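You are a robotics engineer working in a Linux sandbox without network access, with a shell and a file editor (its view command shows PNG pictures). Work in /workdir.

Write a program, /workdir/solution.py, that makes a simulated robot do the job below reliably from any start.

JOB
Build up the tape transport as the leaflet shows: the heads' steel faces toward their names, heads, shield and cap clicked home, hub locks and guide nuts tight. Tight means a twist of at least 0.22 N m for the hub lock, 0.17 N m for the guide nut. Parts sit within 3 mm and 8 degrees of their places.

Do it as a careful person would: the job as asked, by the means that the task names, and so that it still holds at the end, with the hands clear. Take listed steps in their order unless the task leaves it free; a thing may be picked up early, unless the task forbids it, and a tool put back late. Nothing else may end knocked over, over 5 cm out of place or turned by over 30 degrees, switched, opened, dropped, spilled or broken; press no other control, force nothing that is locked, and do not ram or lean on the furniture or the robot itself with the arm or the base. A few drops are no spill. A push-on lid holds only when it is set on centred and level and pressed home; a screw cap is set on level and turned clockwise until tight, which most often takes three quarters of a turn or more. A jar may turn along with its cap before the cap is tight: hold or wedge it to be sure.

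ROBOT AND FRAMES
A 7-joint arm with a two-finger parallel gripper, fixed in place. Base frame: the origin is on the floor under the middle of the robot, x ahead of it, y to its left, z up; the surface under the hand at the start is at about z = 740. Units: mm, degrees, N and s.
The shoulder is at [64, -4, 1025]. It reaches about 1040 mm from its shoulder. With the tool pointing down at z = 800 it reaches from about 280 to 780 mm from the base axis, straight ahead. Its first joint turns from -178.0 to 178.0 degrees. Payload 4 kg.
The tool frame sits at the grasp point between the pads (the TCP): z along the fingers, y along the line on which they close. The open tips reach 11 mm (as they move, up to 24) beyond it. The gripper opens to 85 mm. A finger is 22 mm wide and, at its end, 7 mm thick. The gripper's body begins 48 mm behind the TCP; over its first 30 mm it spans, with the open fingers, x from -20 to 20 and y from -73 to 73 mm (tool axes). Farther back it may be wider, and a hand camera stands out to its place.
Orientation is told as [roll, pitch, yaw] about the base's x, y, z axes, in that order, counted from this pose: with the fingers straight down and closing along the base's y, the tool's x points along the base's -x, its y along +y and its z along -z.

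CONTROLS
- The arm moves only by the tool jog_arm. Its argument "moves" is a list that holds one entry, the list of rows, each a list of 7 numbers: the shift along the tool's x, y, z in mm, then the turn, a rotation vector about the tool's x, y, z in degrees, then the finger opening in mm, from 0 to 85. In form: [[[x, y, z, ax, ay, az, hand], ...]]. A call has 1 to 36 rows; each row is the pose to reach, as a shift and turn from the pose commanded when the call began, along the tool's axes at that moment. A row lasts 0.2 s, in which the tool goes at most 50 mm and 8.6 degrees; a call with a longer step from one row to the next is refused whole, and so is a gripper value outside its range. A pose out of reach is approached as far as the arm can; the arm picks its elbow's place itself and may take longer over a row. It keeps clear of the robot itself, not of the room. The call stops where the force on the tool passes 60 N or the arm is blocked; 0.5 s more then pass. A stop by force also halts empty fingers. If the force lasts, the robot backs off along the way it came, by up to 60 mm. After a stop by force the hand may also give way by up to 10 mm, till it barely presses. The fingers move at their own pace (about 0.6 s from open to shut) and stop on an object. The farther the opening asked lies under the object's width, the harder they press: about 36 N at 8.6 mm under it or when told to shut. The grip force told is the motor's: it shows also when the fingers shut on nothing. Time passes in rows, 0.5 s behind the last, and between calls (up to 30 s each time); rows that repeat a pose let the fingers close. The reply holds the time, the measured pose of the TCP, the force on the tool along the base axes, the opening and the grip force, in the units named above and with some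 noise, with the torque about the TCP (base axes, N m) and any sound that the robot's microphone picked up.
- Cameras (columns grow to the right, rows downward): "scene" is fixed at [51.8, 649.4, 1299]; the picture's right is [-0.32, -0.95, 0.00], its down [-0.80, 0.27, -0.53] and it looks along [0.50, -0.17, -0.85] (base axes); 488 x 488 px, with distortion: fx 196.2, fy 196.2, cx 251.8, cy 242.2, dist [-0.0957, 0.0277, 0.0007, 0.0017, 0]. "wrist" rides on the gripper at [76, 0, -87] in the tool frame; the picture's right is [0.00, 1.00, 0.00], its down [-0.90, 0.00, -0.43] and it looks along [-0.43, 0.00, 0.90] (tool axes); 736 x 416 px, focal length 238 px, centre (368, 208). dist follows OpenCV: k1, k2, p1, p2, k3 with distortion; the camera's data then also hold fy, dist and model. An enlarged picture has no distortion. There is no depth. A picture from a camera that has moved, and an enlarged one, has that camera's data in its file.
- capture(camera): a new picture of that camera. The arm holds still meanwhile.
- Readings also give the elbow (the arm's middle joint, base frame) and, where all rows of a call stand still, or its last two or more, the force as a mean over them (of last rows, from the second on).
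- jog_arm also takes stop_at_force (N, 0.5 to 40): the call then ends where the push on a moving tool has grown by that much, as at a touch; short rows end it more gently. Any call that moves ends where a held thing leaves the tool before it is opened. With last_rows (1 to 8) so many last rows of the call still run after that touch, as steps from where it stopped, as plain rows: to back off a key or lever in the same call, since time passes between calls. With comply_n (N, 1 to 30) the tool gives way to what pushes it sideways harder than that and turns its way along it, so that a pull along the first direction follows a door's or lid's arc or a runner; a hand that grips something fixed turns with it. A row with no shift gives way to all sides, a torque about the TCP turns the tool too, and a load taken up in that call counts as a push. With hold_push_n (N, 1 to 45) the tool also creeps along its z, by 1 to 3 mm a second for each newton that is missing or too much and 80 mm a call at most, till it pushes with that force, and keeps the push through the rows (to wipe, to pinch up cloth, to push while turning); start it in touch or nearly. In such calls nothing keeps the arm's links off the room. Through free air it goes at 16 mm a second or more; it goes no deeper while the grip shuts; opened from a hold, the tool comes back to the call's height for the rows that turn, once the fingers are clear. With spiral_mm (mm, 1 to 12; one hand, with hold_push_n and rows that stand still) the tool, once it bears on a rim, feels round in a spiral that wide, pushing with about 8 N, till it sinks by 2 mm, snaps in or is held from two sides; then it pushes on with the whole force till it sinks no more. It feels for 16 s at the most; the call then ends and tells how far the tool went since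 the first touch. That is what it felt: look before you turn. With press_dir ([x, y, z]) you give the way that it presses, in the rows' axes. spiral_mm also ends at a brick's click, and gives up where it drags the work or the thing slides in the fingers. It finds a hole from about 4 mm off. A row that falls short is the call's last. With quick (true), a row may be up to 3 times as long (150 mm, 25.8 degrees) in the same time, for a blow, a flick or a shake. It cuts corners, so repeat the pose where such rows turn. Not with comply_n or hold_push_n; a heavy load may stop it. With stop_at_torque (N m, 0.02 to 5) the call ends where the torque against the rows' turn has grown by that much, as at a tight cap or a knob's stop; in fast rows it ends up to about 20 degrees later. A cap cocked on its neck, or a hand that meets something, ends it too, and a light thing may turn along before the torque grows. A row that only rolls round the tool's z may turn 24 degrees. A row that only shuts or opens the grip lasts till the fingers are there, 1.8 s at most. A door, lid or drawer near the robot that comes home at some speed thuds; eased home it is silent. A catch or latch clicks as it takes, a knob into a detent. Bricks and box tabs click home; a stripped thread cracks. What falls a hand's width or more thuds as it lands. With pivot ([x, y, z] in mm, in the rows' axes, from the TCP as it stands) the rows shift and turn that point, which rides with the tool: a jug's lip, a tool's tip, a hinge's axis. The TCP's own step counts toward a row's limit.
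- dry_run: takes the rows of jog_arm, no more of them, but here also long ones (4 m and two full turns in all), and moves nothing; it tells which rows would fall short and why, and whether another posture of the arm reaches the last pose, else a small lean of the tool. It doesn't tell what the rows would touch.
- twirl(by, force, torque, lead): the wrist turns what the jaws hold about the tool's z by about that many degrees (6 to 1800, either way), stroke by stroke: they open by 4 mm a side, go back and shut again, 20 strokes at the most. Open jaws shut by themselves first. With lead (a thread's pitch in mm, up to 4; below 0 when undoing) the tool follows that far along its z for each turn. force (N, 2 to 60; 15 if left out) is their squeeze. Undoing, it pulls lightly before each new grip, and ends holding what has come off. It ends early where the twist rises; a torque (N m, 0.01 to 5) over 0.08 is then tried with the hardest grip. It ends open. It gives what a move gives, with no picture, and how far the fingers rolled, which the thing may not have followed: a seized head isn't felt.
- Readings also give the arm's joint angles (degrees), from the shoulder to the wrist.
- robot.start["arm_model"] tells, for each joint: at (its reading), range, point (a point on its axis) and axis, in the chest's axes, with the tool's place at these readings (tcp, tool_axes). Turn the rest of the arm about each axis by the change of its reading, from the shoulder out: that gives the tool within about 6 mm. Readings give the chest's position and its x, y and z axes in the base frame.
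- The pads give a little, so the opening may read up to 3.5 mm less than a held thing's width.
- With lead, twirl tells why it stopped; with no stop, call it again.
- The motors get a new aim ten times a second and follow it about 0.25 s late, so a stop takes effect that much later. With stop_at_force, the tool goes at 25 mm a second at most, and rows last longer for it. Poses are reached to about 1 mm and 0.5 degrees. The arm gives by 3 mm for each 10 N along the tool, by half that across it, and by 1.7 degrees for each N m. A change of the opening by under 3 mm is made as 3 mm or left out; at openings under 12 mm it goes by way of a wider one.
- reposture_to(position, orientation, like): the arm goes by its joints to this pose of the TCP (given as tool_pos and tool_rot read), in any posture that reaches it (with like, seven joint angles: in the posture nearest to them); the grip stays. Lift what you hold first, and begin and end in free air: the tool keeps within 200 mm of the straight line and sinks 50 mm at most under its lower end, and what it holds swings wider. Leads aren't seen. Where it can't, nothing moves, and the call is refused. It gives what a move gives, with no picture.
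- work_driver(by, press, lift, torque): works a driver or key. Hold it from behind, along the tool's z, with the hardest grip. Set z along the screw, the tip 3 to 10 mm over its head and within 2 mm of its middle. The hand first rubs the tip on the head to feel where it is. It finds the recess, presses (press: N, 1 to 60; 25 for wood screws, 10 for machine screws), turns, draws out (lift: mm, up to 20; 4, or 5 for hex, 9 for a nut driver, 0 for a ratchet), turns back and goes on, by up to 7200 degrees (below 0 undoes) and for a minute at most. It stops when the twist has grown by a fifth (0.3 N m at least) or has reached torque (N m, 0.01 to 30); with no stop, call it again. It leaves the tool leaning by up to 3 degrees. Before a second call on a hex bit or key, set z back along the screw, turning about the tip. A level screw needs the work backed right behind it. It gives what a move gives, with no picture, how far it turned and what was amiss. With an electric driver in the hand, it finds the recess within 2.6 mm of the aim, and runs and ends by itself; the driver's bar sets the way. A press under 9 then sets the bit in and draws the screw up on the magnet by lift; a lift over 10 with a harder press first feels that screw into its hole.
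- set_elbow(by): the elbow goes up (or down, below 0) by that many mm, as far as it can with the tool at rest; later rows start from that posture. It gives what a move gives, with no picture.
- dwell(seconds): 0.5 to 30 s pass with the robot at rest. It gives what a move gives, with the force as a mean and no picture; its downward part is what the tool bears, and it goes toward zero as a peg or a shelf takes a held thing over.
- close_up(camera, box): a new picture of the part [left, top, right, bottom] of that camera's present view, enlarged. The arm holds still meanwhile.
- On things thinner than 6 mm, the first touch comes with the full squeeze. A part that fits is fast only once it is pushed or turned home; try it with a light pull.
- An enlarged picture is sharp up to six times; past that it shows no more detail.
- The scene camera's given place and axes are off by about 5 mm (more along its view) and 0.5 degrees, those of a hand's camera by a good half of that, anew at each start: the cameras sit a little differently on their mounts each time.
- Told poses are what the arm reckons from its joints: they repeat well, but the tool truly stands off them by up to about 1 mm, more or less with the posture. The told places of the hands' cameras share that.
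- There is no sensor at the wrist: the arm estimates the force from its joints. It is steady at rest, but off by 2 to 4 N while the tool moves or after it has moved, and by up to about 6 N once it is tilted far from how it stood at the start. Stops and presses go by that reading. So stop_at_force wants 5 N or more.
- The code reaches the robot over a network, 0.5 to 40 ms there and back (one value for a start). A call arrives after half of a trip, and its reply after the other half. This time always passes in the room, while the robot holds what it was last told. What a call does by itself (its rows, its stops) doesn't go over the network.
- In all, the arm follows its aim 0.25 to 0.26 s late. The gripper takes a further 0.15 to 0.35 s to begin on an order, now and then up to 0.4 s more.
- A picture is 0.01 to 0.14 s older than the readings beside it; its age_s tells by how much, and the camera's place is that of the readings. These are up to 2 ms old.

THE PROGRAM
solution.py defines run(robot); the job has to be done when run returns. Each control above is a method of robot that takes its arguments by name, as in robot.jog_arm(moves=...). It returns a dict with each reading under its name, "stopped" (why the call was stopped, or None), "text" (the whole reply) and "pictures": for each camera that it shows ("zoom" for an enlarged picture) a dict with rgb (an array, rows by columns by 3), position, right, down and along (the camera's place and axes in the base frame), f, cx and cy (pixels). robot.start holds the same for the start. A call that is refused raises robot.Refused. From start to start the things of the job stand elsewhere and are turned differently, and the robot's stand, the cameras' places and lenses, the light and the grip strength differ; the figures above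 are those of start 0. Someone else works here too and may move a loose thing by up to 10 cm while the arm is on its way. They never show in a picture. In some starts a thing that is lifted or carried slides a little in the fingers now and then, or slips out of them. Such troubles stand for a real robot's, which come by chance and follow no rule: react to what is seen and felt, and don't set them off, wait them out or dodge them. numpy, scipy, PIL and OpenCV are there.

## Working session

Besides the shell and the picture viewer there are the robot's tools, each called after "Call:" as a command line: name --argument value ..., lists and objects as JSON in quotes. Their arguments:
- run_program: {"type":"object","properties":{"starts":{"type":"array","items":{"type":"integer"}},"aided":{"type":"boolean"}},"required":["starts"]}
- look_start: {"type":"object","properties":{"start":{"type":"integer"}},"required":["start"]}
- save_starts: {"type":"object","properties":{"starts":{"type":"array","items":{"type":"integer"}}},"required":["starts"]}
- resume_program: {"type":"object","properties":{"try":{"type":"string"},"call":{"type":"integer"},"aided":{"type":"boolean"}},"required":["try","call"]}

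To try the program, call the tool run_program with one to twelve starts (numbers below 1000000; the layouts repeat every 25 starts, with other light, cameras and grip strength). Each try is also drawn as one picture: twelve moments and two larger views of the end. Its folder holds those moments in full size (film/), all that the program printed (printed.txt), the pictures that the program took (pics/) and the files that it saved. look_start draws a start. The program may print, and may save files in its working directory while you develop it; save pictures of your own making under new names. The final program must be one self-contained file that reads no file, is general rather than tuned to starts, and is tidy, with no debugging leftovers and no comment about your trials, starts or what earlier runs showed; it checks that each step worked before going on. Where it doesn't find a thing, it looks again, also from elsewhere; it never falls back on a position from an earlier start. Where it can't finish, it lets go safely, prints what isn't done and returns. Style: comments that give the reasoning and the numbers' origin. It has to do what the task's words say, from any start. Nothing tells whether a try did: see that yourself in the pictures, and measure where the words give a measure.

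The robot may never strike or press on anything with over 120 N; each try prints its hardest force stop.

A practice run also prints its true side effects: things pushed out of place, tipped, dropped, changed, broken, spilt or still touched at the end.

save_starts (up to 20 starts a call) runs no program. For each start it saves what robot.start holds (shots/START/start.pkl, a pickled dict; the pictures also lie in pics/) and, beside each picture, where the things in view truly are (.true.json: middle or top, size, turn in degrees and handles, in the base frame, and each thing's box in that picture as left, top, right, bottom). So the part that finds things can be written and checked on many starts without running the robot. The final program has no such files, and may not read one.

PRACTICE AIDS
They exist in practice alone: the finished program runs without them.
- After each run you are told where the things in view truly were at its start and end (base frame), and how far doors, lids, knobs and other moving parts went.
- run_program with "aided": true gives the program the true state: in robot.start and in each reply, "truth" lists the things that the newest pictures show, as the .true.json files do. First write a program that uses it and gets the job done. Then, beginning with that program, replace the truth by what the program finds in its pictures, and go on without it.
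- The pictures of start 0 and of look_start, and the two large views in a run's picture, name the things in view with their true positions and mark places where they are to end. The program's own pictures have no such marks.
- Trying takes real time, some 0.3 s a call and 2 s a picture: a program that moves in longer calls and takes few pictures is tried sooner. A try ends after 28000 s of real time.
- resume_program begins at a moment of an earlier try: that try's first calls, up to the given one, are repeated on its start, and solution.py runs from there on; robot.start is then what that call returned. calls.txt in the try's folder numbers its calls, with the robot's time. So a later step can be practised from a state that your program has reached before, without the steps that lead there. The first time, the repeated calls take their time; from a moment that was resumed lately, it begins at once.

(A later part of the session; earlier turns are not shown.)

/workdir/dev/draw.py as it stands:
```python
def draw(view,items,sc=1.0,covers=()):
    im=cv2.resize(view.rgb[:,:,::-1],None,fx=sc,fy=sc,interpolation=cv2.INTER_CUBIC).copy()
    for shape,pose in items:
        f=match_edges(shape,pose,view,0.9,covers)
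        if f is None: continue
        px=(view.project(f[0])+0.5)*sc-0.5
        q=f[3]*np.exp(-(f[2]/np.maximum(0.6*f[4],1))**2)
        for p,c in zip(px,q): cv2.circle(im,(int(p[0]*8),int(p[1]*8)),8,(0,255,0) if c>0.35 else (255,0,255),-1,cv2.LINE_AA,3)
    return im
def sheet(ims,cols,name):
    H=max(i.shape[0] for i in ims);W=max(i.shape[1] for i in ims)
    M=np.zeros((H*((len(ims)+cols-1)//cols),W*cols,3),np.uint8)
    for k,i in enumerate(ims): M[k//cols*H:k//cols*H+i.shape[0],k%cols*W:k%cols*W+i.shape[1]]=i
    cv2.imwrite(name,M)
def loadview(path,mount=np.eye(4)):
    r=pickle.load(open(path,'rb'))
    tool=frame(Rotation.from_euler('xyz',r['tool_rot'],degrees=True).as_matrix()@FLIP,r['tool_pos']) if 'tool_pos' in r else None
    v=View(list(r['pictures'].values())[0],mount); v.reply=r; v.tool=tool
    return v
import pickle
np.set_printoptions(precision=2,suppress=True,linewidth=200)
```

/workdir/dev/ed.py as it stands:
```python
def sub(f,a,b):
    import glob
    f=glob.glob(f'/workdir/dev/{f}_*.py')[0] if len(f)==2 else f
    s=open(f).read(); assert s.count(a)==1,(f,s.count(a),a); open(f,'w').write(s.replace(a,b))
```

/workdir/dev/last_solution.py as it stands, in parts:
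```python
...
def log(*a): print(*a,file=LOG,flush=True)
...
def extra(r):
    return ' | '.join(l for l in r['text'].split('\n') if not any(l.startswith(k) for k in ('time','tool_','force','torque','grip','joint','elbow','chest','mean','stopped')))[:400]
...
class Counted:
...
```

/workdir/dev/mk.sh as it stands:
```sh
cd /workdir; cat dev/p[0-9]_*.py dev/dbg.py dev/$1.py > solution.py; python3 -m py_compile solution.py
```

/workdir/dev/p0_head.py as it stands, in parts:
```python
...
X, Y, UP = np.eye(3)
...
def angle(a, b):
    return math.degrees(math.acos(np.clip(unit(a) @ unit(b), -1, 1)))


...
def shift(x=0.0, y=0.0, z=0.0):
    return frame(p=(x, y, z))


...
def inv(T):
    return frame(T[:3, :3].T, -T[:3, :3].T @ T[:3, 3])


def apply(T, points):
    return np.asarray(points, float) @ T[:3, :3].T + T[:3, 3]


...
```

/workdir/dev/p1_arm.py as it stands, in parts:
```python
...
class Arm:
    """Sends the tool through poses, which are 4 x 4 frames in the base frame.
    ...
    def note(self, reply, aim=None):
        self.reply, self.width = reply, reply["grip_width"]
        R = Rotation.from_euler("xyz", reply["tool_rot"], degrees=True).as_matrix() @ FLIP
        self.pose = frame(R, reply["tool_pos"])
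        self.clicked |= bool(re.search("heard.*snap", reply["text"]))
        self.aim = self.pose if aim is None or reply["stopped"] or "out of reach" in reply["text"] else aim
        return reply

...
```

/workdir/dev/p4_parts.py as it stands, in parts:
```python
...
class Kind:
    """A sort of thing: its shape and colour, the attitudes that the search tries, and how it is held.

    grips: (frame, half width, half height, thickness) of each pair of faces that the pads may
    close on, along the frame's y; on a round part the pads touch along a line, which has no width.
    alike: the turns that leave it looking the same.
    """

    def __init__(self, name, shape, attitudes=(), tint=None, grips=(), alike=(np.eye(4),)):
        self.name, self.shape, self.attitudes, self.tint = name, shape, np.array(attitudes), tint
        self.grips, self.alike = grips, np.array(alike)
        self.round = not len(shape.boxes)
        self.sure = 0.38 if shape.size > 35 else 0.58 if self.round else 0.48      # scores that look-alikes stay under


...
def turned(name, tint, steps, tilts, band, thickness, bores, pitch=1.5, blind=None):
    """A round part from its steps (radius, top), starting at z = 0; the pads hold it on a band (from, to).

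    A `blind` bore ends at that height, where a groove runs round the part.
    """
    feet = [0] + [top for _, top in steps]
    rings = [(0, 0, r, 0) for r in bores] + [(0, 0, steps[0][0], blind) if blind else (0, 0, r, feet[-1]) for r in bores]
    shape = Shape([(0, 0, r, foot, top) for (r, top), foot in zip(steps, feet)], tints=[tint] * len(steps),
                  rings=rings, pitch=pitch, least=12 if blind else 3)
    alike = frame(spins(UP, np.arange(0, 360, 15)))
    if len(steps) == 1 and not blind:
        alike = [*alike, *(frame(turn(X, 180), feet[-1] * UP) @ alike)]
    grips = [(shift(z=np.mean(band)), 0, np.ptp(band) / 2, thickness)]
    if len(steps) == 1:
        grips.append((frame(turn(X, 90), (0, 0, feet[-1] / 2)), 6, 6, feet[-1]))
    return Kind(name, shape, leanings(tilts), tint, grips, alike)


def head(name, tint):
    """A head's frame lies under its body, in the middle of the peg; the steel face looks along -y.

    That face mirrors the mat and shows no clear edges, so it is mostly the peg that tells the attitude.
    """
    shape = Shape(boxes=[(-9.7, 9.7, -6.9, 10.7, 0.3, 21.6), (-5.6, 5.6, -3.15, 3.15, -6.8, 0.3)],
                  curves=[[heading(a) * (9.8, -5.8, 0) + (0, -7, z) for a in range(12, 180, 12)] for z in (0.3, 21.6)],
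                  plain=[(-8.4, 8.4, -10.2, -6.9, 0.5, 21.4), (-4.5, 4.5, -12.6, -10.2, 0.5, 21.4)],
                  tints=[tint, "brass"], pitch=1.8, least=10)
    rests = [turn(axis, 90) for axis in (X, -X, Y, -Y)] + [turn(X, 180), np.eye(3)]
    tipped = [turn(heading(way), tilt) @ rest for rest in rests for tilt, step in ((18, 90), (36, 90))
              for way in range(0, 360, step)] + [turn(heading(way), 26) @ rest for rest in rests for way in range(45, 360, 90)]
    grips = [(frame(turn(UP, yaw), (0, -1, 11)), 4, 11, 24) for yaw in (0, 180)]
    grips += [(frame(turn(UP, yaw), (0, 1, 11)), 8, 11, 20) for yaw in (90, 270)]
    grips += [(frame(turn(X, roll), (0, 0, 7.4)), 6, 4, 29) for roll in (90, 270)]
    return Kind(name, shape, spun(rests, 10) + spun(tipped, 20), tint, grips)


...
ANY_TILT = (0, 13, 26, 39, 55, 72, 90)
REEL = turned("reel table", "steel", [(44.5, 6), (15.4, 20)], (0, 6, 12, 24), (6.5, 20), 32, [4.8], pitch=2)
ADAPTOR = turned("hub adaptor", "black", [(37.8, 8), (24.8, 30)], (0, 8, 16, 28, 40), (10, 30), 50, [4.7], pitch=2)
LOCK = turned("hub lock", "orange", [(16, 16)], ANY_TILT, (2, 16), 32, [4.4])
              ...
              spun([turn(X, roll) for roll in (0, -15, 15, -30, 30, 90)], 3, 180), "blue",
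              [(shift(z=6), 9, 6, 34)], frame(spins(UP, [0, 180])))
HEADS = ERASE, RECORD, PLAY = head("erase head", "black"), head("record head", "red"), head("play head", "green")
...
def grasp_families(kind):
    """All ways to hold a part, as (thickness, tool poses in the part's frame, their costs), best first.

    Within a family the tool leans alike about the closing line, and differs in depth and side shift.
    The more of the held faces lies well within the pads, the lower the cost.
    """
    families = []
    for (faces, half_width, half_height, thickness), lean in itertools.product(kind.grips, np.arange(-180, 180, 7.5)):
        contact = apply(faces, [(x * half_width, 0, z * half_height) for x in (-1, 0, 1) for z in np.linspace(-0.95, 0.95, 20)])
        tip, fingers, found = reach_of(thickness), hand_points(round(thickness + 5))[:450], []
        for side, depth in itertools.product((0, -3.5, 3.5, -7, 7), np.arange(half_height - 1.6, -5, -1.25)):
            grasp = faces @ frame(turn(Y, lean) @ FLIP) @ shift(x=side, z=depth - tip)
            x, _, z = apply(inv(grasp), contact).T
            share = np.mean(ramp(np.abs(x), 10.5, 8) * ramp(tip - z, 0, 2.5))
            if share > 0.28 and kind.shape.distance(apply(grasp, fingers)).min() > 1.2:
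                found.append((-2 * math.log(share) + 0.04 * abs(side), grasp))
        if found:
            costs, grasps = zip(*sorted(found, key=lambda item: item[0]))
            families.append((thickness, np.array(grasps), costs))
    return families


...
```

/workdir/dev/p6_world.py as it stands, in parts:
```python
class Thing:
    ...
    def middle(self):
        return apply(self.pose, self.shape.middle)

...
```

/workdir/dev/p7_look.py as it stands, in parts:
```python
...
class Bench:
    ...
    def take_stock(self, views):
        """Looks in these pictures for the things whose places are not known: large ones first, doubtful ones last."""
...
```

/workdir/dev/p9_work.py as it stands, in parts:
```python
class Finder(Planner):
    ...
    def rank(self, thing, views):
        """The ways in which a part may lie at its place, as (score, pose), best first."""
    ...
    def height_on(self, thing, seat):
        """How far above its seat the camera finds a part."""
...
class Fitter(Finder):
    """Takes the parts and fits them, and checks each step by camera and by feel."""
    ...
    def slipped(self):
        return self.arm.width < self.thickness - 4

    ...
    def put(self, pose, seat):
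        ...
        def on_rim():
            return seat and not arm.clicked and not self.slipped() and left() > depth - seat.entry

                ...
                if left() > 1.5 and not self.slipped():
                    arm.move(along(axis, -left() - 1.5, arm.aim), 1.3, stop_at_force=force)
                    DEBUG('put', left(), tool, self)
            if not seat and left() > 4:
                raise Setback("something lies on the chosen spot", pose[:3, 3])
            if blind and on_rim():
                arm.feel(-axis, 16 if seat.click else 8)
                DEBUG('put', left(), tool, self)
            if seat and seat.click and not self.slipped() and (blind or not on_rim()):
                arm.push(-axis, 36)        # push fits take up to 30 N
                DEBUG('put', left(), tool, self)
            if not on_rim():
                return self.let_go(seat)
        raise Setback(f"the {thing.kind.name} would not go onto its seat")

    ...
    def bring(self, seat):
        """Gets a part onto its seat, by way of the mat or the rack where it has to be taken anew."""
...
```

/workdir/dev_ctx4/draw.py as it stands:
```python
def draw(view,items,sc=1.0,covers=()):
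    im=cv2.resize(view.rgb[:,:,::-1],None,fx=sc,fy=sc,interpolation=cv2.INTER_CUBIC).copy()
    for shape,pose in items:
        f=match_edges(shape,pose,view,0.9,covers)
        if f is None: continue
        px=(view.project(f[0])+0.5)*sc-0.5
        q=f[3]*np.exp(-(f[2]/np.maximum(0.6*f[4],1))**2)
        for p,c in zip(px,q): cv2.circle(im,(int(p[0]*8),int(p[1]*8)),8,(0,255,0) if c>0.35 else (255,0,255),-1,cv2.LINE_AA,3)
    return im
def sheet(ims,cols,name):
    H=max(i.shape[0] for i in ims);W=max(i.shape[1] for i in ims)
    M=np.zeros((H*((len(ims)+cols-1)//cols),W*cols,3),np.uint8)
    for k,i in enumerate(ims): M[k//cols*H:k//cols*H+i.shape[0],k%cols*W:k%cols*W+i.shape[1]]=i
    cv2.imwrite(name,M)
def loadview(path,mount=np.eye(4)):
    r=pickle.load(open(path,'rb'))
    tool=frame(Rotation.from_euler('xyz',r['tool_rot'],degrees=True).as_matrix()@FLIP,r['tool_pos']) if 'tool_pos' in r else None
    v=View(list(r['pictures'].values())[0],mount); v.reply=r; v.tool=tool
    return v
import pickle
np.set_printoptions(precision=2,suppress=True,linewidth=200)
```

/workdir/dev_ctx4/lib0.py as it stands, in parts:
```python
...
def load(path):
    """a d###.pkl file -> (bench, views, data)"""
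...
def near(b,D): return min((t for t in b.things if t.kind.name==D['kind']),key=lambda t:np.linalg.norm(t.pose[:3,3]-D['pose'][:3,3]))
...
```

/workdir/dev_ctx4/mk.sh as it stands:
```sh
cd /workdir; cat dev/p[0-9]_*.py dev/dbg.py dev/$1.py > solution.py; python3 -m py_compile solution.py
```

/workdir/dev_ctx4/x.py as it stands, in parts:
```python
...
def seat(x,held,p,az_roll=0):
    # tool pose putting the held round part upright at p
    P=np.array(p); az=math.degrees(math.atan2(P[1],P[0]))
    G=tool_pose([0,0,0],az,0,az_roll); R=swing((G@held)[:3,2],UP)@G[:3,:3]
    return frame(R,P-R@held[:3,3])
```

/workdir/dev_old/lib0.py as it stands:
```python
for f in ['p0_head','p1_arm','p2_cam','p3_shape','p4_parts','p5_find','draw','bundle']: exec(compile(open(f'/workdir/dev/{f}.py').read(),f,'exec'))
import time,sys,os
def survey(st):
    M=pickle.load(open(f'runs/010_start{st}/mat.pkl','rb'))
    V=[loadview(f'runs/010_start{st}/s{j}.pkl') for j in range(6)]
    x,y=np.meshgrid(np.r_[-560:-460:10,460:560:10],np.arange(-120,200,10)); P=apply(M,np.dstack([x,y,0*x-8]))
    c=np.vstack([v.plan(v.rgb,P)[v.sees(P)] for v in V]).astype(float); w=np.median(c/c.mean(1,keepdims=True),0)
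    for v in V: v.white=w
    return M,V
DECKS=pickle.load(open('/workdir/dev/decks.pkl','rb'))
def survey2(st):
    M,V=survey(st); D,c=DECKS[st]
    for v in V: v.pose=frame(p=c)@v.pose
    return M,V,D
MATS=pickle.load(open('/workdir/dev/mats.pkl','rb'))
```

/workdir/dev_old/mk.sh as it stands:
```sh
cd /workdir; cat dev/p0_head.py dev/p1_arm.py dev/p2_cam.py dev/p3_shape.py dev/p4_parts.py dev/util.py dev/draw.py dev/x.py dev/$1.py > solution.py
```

View /tmp/a.png

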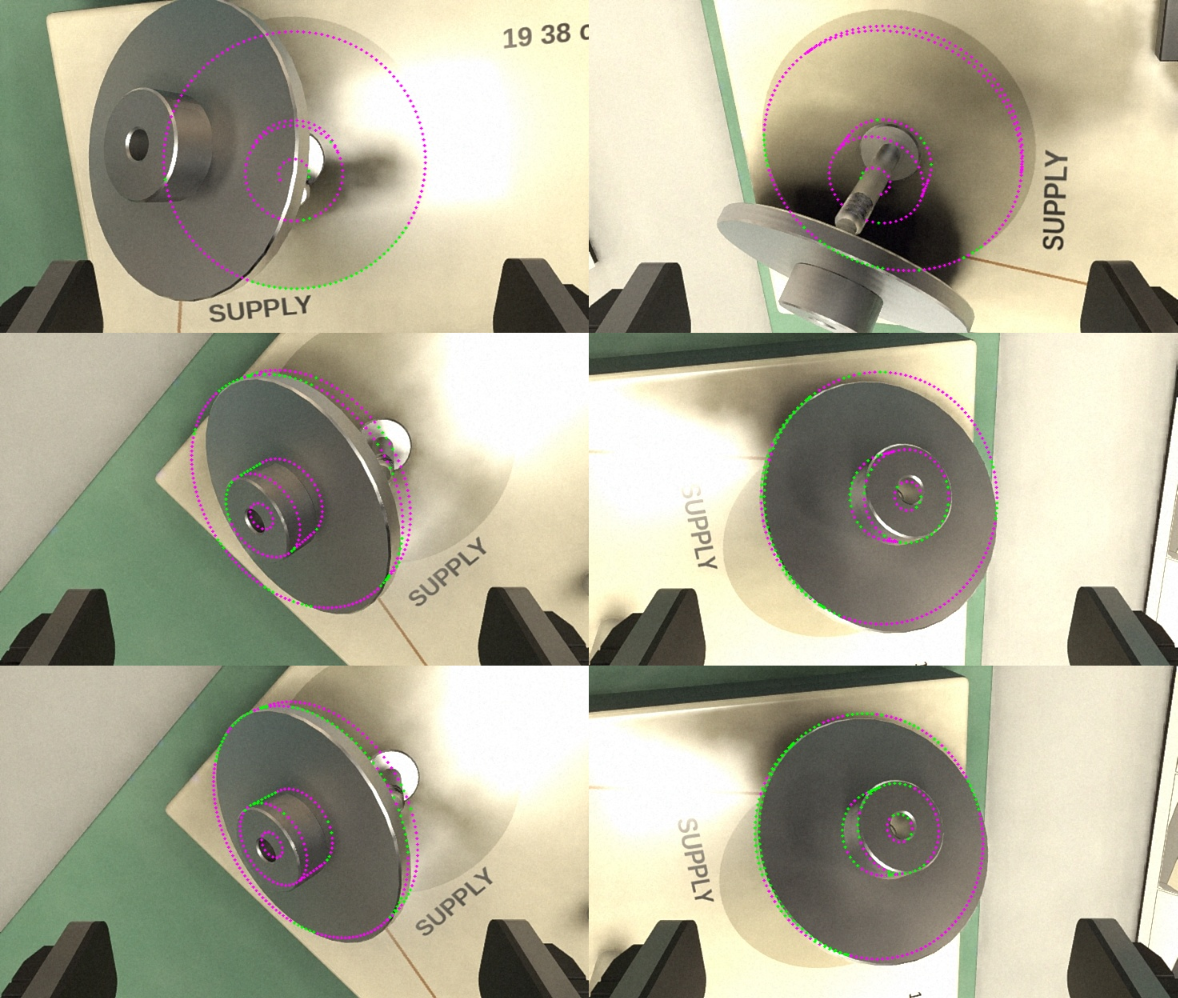

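```bash
cd /workdir; sed -n 1,121p dev/p5_find.py
```

```text
def level_grid(centre, cell, nx, ny=None):
    x, y = np.meshgrid(np.arange(-nx, nx + 1), np.arange(-(ny or nx), (ny or nx) + 1))
    return np.dstack([x, y, 0 * x]) * cell + centre


def edge_field(image):
    """The edges of an image as cosine and sine of twice their direction; faint ones count less."""
    light = np.log(image.astype(np.float32) + 20)
    gx, gy = (cv2.Sobel(light, cv2.CV_32F, *d) / 8 for d in ((1, 0), (0, 1)))
    a, b = (gy * gy - gx * gx).sum(2), -2 * (gx * gy).sum(2)
    return np.stack([a, b]) / (np.hypot(a, b) + 0.05 ** 2)


def tint_weights(shape, seen):
    """Shares of the skin's patches in the colour score: a small patch of its own colour counts much."""
    solids = shape.skin[:, 7].astype(int)
    weights = {}
    for name in set(shape.tints) - {None}:
        area = seen * np.isin(solids, [i for i, tint in enumerate(shape.tints) if tint == name])
        weights[name] = area / np.sqrt(area.sum(-1, keepdims=True) + 1e-6)
    total = sum(w.sum(-1, keepdims=True) for w in weights.values())
    return {name: w / (total + 1e-6) for name, w in weights.items()}


def guesses(kind, views, spot, span, covers=(), count=6):
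    """The poses near a spot on the ground whose outline and colours match the pictures best.

    Each attitude of the model is laid over each picture at every shift; the pictures' scores
    are then added up for each place in space.
    """
    shape, R = kind.shape, kind.attitudes
    cell = max(shape.size / 28, 0.9)
    n, k = math.ceil(span / cell), math.ceil(1.5 * shape.size / cell)
    rise = -((shape.points - shape.middle) @ R[:, 2].T).min(0)
    middles = spot + rise[:, None] * UP
    centre = spot + rise.mean() * UP
    places = np.array(list(itertools.product(range(-n, n + 1), range(-n, n + 1), np.array([-6, -3, 0, 3, 6]) / cell)))
    margin = n + math.ceil(8 / cell)
    grid = level_grid(centre, cell, k + margin)
    total = np.zeros((len(R), len(places)), np.float32)
    for view in views:
        eye = view.pose[:3, 3]
        seen = view.sees(grid, covers).astype(np.float32)
        if seen[k:-k, k:-k].mean() < 0.3:
            continue

        def flat(points):
            ray = np.einsum("nij,nkj->nki", R, points - shape.middle) + middles[:, None] - eye
            return (eye[:2] + ray[..., :2] * (centre[2] - eye[2]) / ray[..., 2:] - centre[:2]) / cell

        eyes = np.einsum("nij,ni->nj", R, eye - middles) + shape.middle
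        points, directions, shown = shape.edges(eyes, every=2)
        at = flat(points)
        dx, dy = np.moveaxis(unit(flat(points + 0.1 * directions) - at), -1, 0)
        share = shown / (shown.sum(1, keepdims=True) + 1e-6)
        layers = [(cv2.GaussianBlur(field * seen, (0, 0), 0.7), at, share * weight) for field, weight in
                  zip(edge_field(view.plan(view.rgb, grid)), (dx * dx - dy * dy, 2 * dx * dy))]
        at = flat(np.broadcast_to(shape.skin[:, :3], (len(R), len(shape.skin), 3)))
        layers += [(view.plan(view.tint(name), grid) * seen, at, 0.6 * weight)
                   for name, weight in tint_weights(shape, shape.faces(eyes)).items()]
        score = 0
        for image, at, weight in layers:
            rows, items = np.nonzero(weight)
            x, y = np.clip(np.rint(at[rows, items]).astype(int) + k, 0, 2 * k).T
            used, columns = np.unique(y * (2 * k + 1) + x, return_inverse=True)
            windows = np.lib.stride_tricks.sliding_window_view(image, (2 * margin + 1,) * 2)[divmod(used, 2 * k + 1)]
            model = sparse.csr_matrix((weight[rows, items].astype(np.float32), (rows, columns)), (len(R), len(used)))
            score = score + model @ windows.reshape(len(used), (2 * margin + 1) ** 2).astype(np.float32)
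        slant = (centre - eye)[:2] / (eye[2] - centre[2])
        x, y = np.clip(np.rint(places[:, :2] + places[:, 2:] * slant).astype(int) + margin, 0, 2 * margin).T
        total += score[:, y * (2 * margin + 1) + x]
    total -= 0.003 * cell * np.abs(places[:, 2])
    best, poses = total.argmax(1), []
    for i in np.argsort(-total.max(1)):
        pose = frame(R[i], middles[i] + places[best[i]] * cell - R[i] @ shape.middle)
        if all((angle(pose[:3, 2], other[:3, 2]) if kind.round else apart(pose, other)[1]) > 22 for other in poses):
            poses.append(pose)
            if len(poses) == count:
                break
    return poses


def spill(kind, pose, view):
    """How much of the thing's colour lies 4 mm outside its outline, where there should be none."""
    if kind.tint in ("steel", "pale", "green"):       # the table's and the mat's own colours
        return 0.0
    middle = apply(pose, kind.shape.middle)
    centre, ways = view.project(middle), np.array([heading(a)[:2] for a in range(0, 360, 15)])
    support = ((view.project(apply(pose, kind.shape.points)) - centre) @ ways.T).max(0)
    support += 4 * view.f / np.linalg.norm(middle - view.pose[:3, 3])
    radii = (support / np.maximum(ways @ ways.T, 1e-3)).min(1)
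    return sample(view.tint(kind.tint), (centre + radii[:, None] * ways)[None]).mean()


def judge(kind, pose, views, covers=()):
    """How well the pictures bear out a pose, from 0 to 1: its edges, and less so its colours."""
    shape = kind.shape
    edges = edge_support(shape, pose, views, covers, slack=max(0.7, shape.size / 120))
    points, fits, areas = apply(pose, shape.skin[:, :3]), [], []
    for view in views:
        seen = shape.faces(apply(inv(pose), view.pose[None, :3, 3]))[0] * view.sees(points, covers)
        pixels = view.project(points)[None]
        fit = sum(weight @ sample(view.tint(name), pixels)[0] for name, weight in tint_weights(shape, seen).items())
        fits.append(min(1.0, fit / 0.8) * ramp(spill(kind, pose, view), 0.8, 0.3))
        areas.append(seen.sum())
    return edges * (0.25 + 0.75 * np.average(fits, weights=areas)) if sum(areas) else 0.0


def settle(shape, pose, views, covers=(), reach=None):
    """Fits a guess. One picture alone hardly tells the height, which is then kept as it is."""
    reach = reach or max(2.0, shape.size / 22)
    middle = apply(pose, shape.middle)[None]
    spread = 2.0 if sum(view.sees(middle, covers)[0] for view in views) > 1 else 0.1
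    return fit_pose(shape, pose, views, np.geomspace(reach, 0.7, 4), covers, (pose, np.eye(4), (9, 9, spread, 1, 1, 1)))


def identify(kind, views, spot, span=12, covers=(), count=6):
    """The best pose of a thing near a spot on the ground, as (score, pose)."""
    views = [view for view in views if view.sees(level_grid(spot, kind.shape.size / 2, 1), covers).any()]
    poses = [settle(kind.shape, pose, views, covers) for pose in guesses(kind, views, spot, span, covers, count)]
    return max(((judge(kind, pose, views, covers), pose) for pose in poses), key=lambda found: found[0])
```

```bash
cd /workdir; python3 - <<'E'
import re,glob,collections
S=collections.defaultdict(list)
for f in sorted(glob.glob('runs/04[1-5]_*/log.txt')):
    kind=None; cur=None
    for l in open(f):
        m=re.match(r'(\w[\w ]+) inspect',l)
        if m: kind=m.group(1)
        m=re.match(r'  plan c=\S+ lean (\d+)/(\d+) t=(\S+) open=\S+ to (\w+)',l)
        if m:
            cur=None
            if m.group(4)!='mat': cur=dict(hold=0,sp=0,run=f[5:17],lean=int(m.group(2)),bad=0); S[('head' if 'head' in kind else kind,m.group(3),m.group(4),'steep' if int(m.group(2))>12 else 'plumb')].append(cur)
        if cur:
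            if l.startswith('  close'): cur['hold']+=1
            if 'since the first touch' in l: cur['sp']+=1
            if 'SETBACK' in l and ('not on its' in l or 'would not' in l or 'turned in' in l): cur['bad']+=1
for k,v in sorted(S.items()): print(k,len(v),'second tries',sum(c['hold']>1 for c in v),'spirals',sum(c['sp']>0 for c in v),'bad',[c['run'] for c in v if c['bad']])
E
```

```text
('cap', '22', 'deck', 'plumb') 26 second tries 0 spirals 0 bad []
('cap', '22', 'deck', 'steep') 5 second tries 0 spirals 0 bad []
('guide flange', '32', 'deck', 'plumb') 111 second tries 0 spirals 0 bad ['044_start15/']
('guide flange', '32', 'deck', 'steep') 18 second tries 0 spirals 0 bad []
('guide nut', '24.5', 'deck', 'plumb') 49 second tries 0 spirals 0 bad []
('guide nut', '24.5', 'deck', 'steep') 14 second tries 0 spirals 0 bad []
('guide sleeve', '21', 'deck', 'plumb') 49 second tries 0 spirals 0 bad []
('guide sleeve', '21', 'deck', 'steep') 16 second tries 0 spirals 0 bad []
('head', '20', 'deck', 'plumb') 5 second tries 1 spirals 1 bad ['045_start30/']
('head', '24', 'deck', 'plumb') 12 second tries 1 spirals 0 bad []
('head', '24', 'deck', 'steep') 104 second tries 2 spirals 0 bad ['042_start6/l']
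('head', '24', 'rack', 'steep') 16 second tries 3 spirals 0 bad []
('hub adaptor', '50', 'deck', 'plumb') 35 second tries 0 spirals 0 bad []
('hub adaptor', '50', 'deck', 'steep') 36 second tries 0 spirals 0 bad []
('hub lock', '32', 'deck', 'plumb') 58 second tries 1 spirals 1 bad []
('hub lock', '32', 'deck', 'steep') 10 second tries 0 spirals 0 bad []
('pinch roller', '36', 'deck', 'plumb') 22 second tries 3 spirals 1 bad []
('pinch roller', '36', 'deck', 'steep') 9 second tries 0 spirals 0 bad []
('reel table', '32', 'deck', 'plumb') 64 second tries 0 spirals 0 bad ['045_start33/']
('reel table', '32', 'deck', 'steep') 2 second tries 0 spirals 0 bad []
('shield', '34', 'deck', 'plumb') 31 second tries 0 spirals 0 bad []
```

```bash
cd /workdir; python3 - <<'E'
exec(open('dev/ed.py').read())
sub('p4','(0, 6, 12, 24), (6.5, 20)','(0, 6, 12, 24, 36, 48), (6.5, 20)')
sub('p4','(0, 8, 16, 28, 40), (10, 30)','(0, 8, 16, 28, 40, 54, 120), (10, 30)')
sub('p4','''    grips: (frame, half width, half height, thickness) of each pair of faces that the pads may
    close on, along the frame's y; on a round part the pads touch along a line, which has no width.''','''    grips: (frame, half width, half height, thickness, cost) of each pair of faces that the pads may
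    close on, along the frame's y; on a round part the pads touch along a line, which has no width.''')
sub('p4','0, np.ptp(band) / 2, thickness)]','0, np.ptp(band) / 2, thickness, 0)]')
sub('p4','6, 6, feet[-1]))','6, 6, feet[-1], 0))')
sub('p4','4, 11, 24) for yaw','4, 11, 24, 0) for yaw')
sub('p4','8, 11, 20) for yaw','8, 11, 20, 1.5) for yaw')
sub('p4','6, 4, 29) for roll','6, 4, 29, 0) for roll')
sub('p4','''so it is mostly the peg that tells the attitude.
''','''so it is mostly the peg that tells the attitude,
    and a grip from face to back is best: it settles what the camera measures least well.
''')
sub('p4','[(shift(z=6), 9, 6, 34)]','[(shift(z=6), 9, 6, 34, 0)]')
sub('p4','for (faces, half_width, half_height, thickness), lean in','for (faces, half_width, half_height, thickness, cost), lean in')
sub('p4','found.append((-2 * math.log(share)','found.append((cost - 2 * math.log(share)')
sub('p9','''            if seat and seat.click and not self.slipped() and (blind or not on_rim()):
''','''            beside = np.linalg.norm(np.cross((arm.pose - tool)[:3, 3], axis))
            if seat and seat.click and beside < 4.5 and not self.slipped() and (blind or not on_rim()):
''')
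E
python3 - <<'E'
exec(open('dev/lib0.py').read())
for n in (5,7,8,9,11):
    b,V,D=load(glob.glob(f'runs/045_start33/d{n:03d}_*.pkl')[0]); th=near(b,D); t=time.time()
    r=b.rank(th,V); print(n,len(V),th.middle,[(round(s,2),round(angle(T[:3,2],UP))) for s,T in r[:4]],apply(r[0][1],th.shape.middle),round(time.time()-t,1))
for n in (6,10):
    b,V,D=load(glob.glob(f'runs/045_start33/d{n:03d}_*.pkl')[0]); b.dropped={REEL}
    b.things=[t for t in b.things if not(t.kind is REEL and t.middle[2]>780)]; k=len(b.things); b.take_stock(V); print([(t.kind.name,round(t.score,2),t.middle,round(angle(t.pose[:3,2],UP))) for t in b.things[k:]])
E
```

```text
5 2 [471.25 385.59 801.2 ] [(np.float64(0.14), 23), (np.float64(0.14), 51), (np.float64(0.12), 23), (np.float64(0.12), 24)] [464.   402.63 814.88] 1.4
7 2 [456.57 416.44 815.43] [(np.float64(0.59), 39), (np.float64(0.43), 37), (np.float64(0.29), 36), (np.float64(0.23), 25)] [454.99 421.07 823.26] 1.4
8 4 [456.57 416.44 815.43] [(np.float64(0.66), 39), (np.float64(0.46), 38), (np.float64(0.3), 37), (np.float64(0.21), 24)] [455.12 421.28 823.64] 2.9
9 6 [456.57 416.44 815.43] [(np.float64(0.66), 39), (np.float64(0.45), 38), (np.float64(0.3), 37), (np.float64(0.2), 35)] [455.09 421.23 823.71] 4.3
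11 2 [455.98 419.37 818.93] [(np.float64(0.64), 39), (np.float64(0.47), 38), (np.float64(0.34), 33), (np.float64(0.31), 37)] [454.86 421.01 823.52] 1.4
[('reel table', np.float64(0.56), array([455.21, 420.84, 823.93]), 39)]
[('reel table', np.float64(0.38), array([455.93, 420.84, 822.13]), 35)]
```

```bash
cd /workdir; cat > dev/e13.py <<'E'
real_run=run; real_fit=Fitter.fit
def quick_fit(self,seat):
    if not seat.torque: return real_fit(self,seat)
    thing=next((t for t in self.things if t.seat is seat),None) or self.bring(seat); self.height_on(thing,seat)
Fitter.fit=quick_fit
RNG=[None]; real_pick=Fitter.pick; real_follow=Arm.follow; ARMED=[None]
def pick(self,*a):
    real_pick(self,*a); ARMED[0]=self if RNG[0].random()<0.3 else None
def follow(self,path,opening=None,**o):
    b=ARMED[0]
    if b is None or len(path)<8 or o: return real_follow(self,path,opening,**o)
    ARMED[0]=None; n=min(len(path),36); k=int(RNG[0].integers(1,n-3)); P=np.array(path[:min(n,k+4)]); steps=inv(self.aim)@P
    rows=np.c_[steps[:,:3,3],Rotation.from_matrix(steps[:,:3,:3]).as_rotvec(degrees=True),np.where(np.arange(len(P))<k,self.opening,b.thickness+8)]
    self.note(self.robot.jog_arm(moves=[rows.tolist()]),P[-1]); heard=extra(self.reply); real_follow(self,[self.aim]); log('  TESTDROP',b.held.kind.name,k,n,P[min(k+2,len(P)-1),:3,3],heard)
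    self.reply['stopped']='the held thing left the tool'; return False
Fitter.pick=pick; Arm.follow=follow
def run(robot):
    RNG[0]=np.random.default_rng(int(abs(robot.start['pictures']['wrist']['rgb'].astype(int).sum())))
    pickle.dump(robot.start,open('start.pkl','wb')); real_run(Counted(robot))
E
sh dev/mk.sh e13
```

```text
(no output)
```

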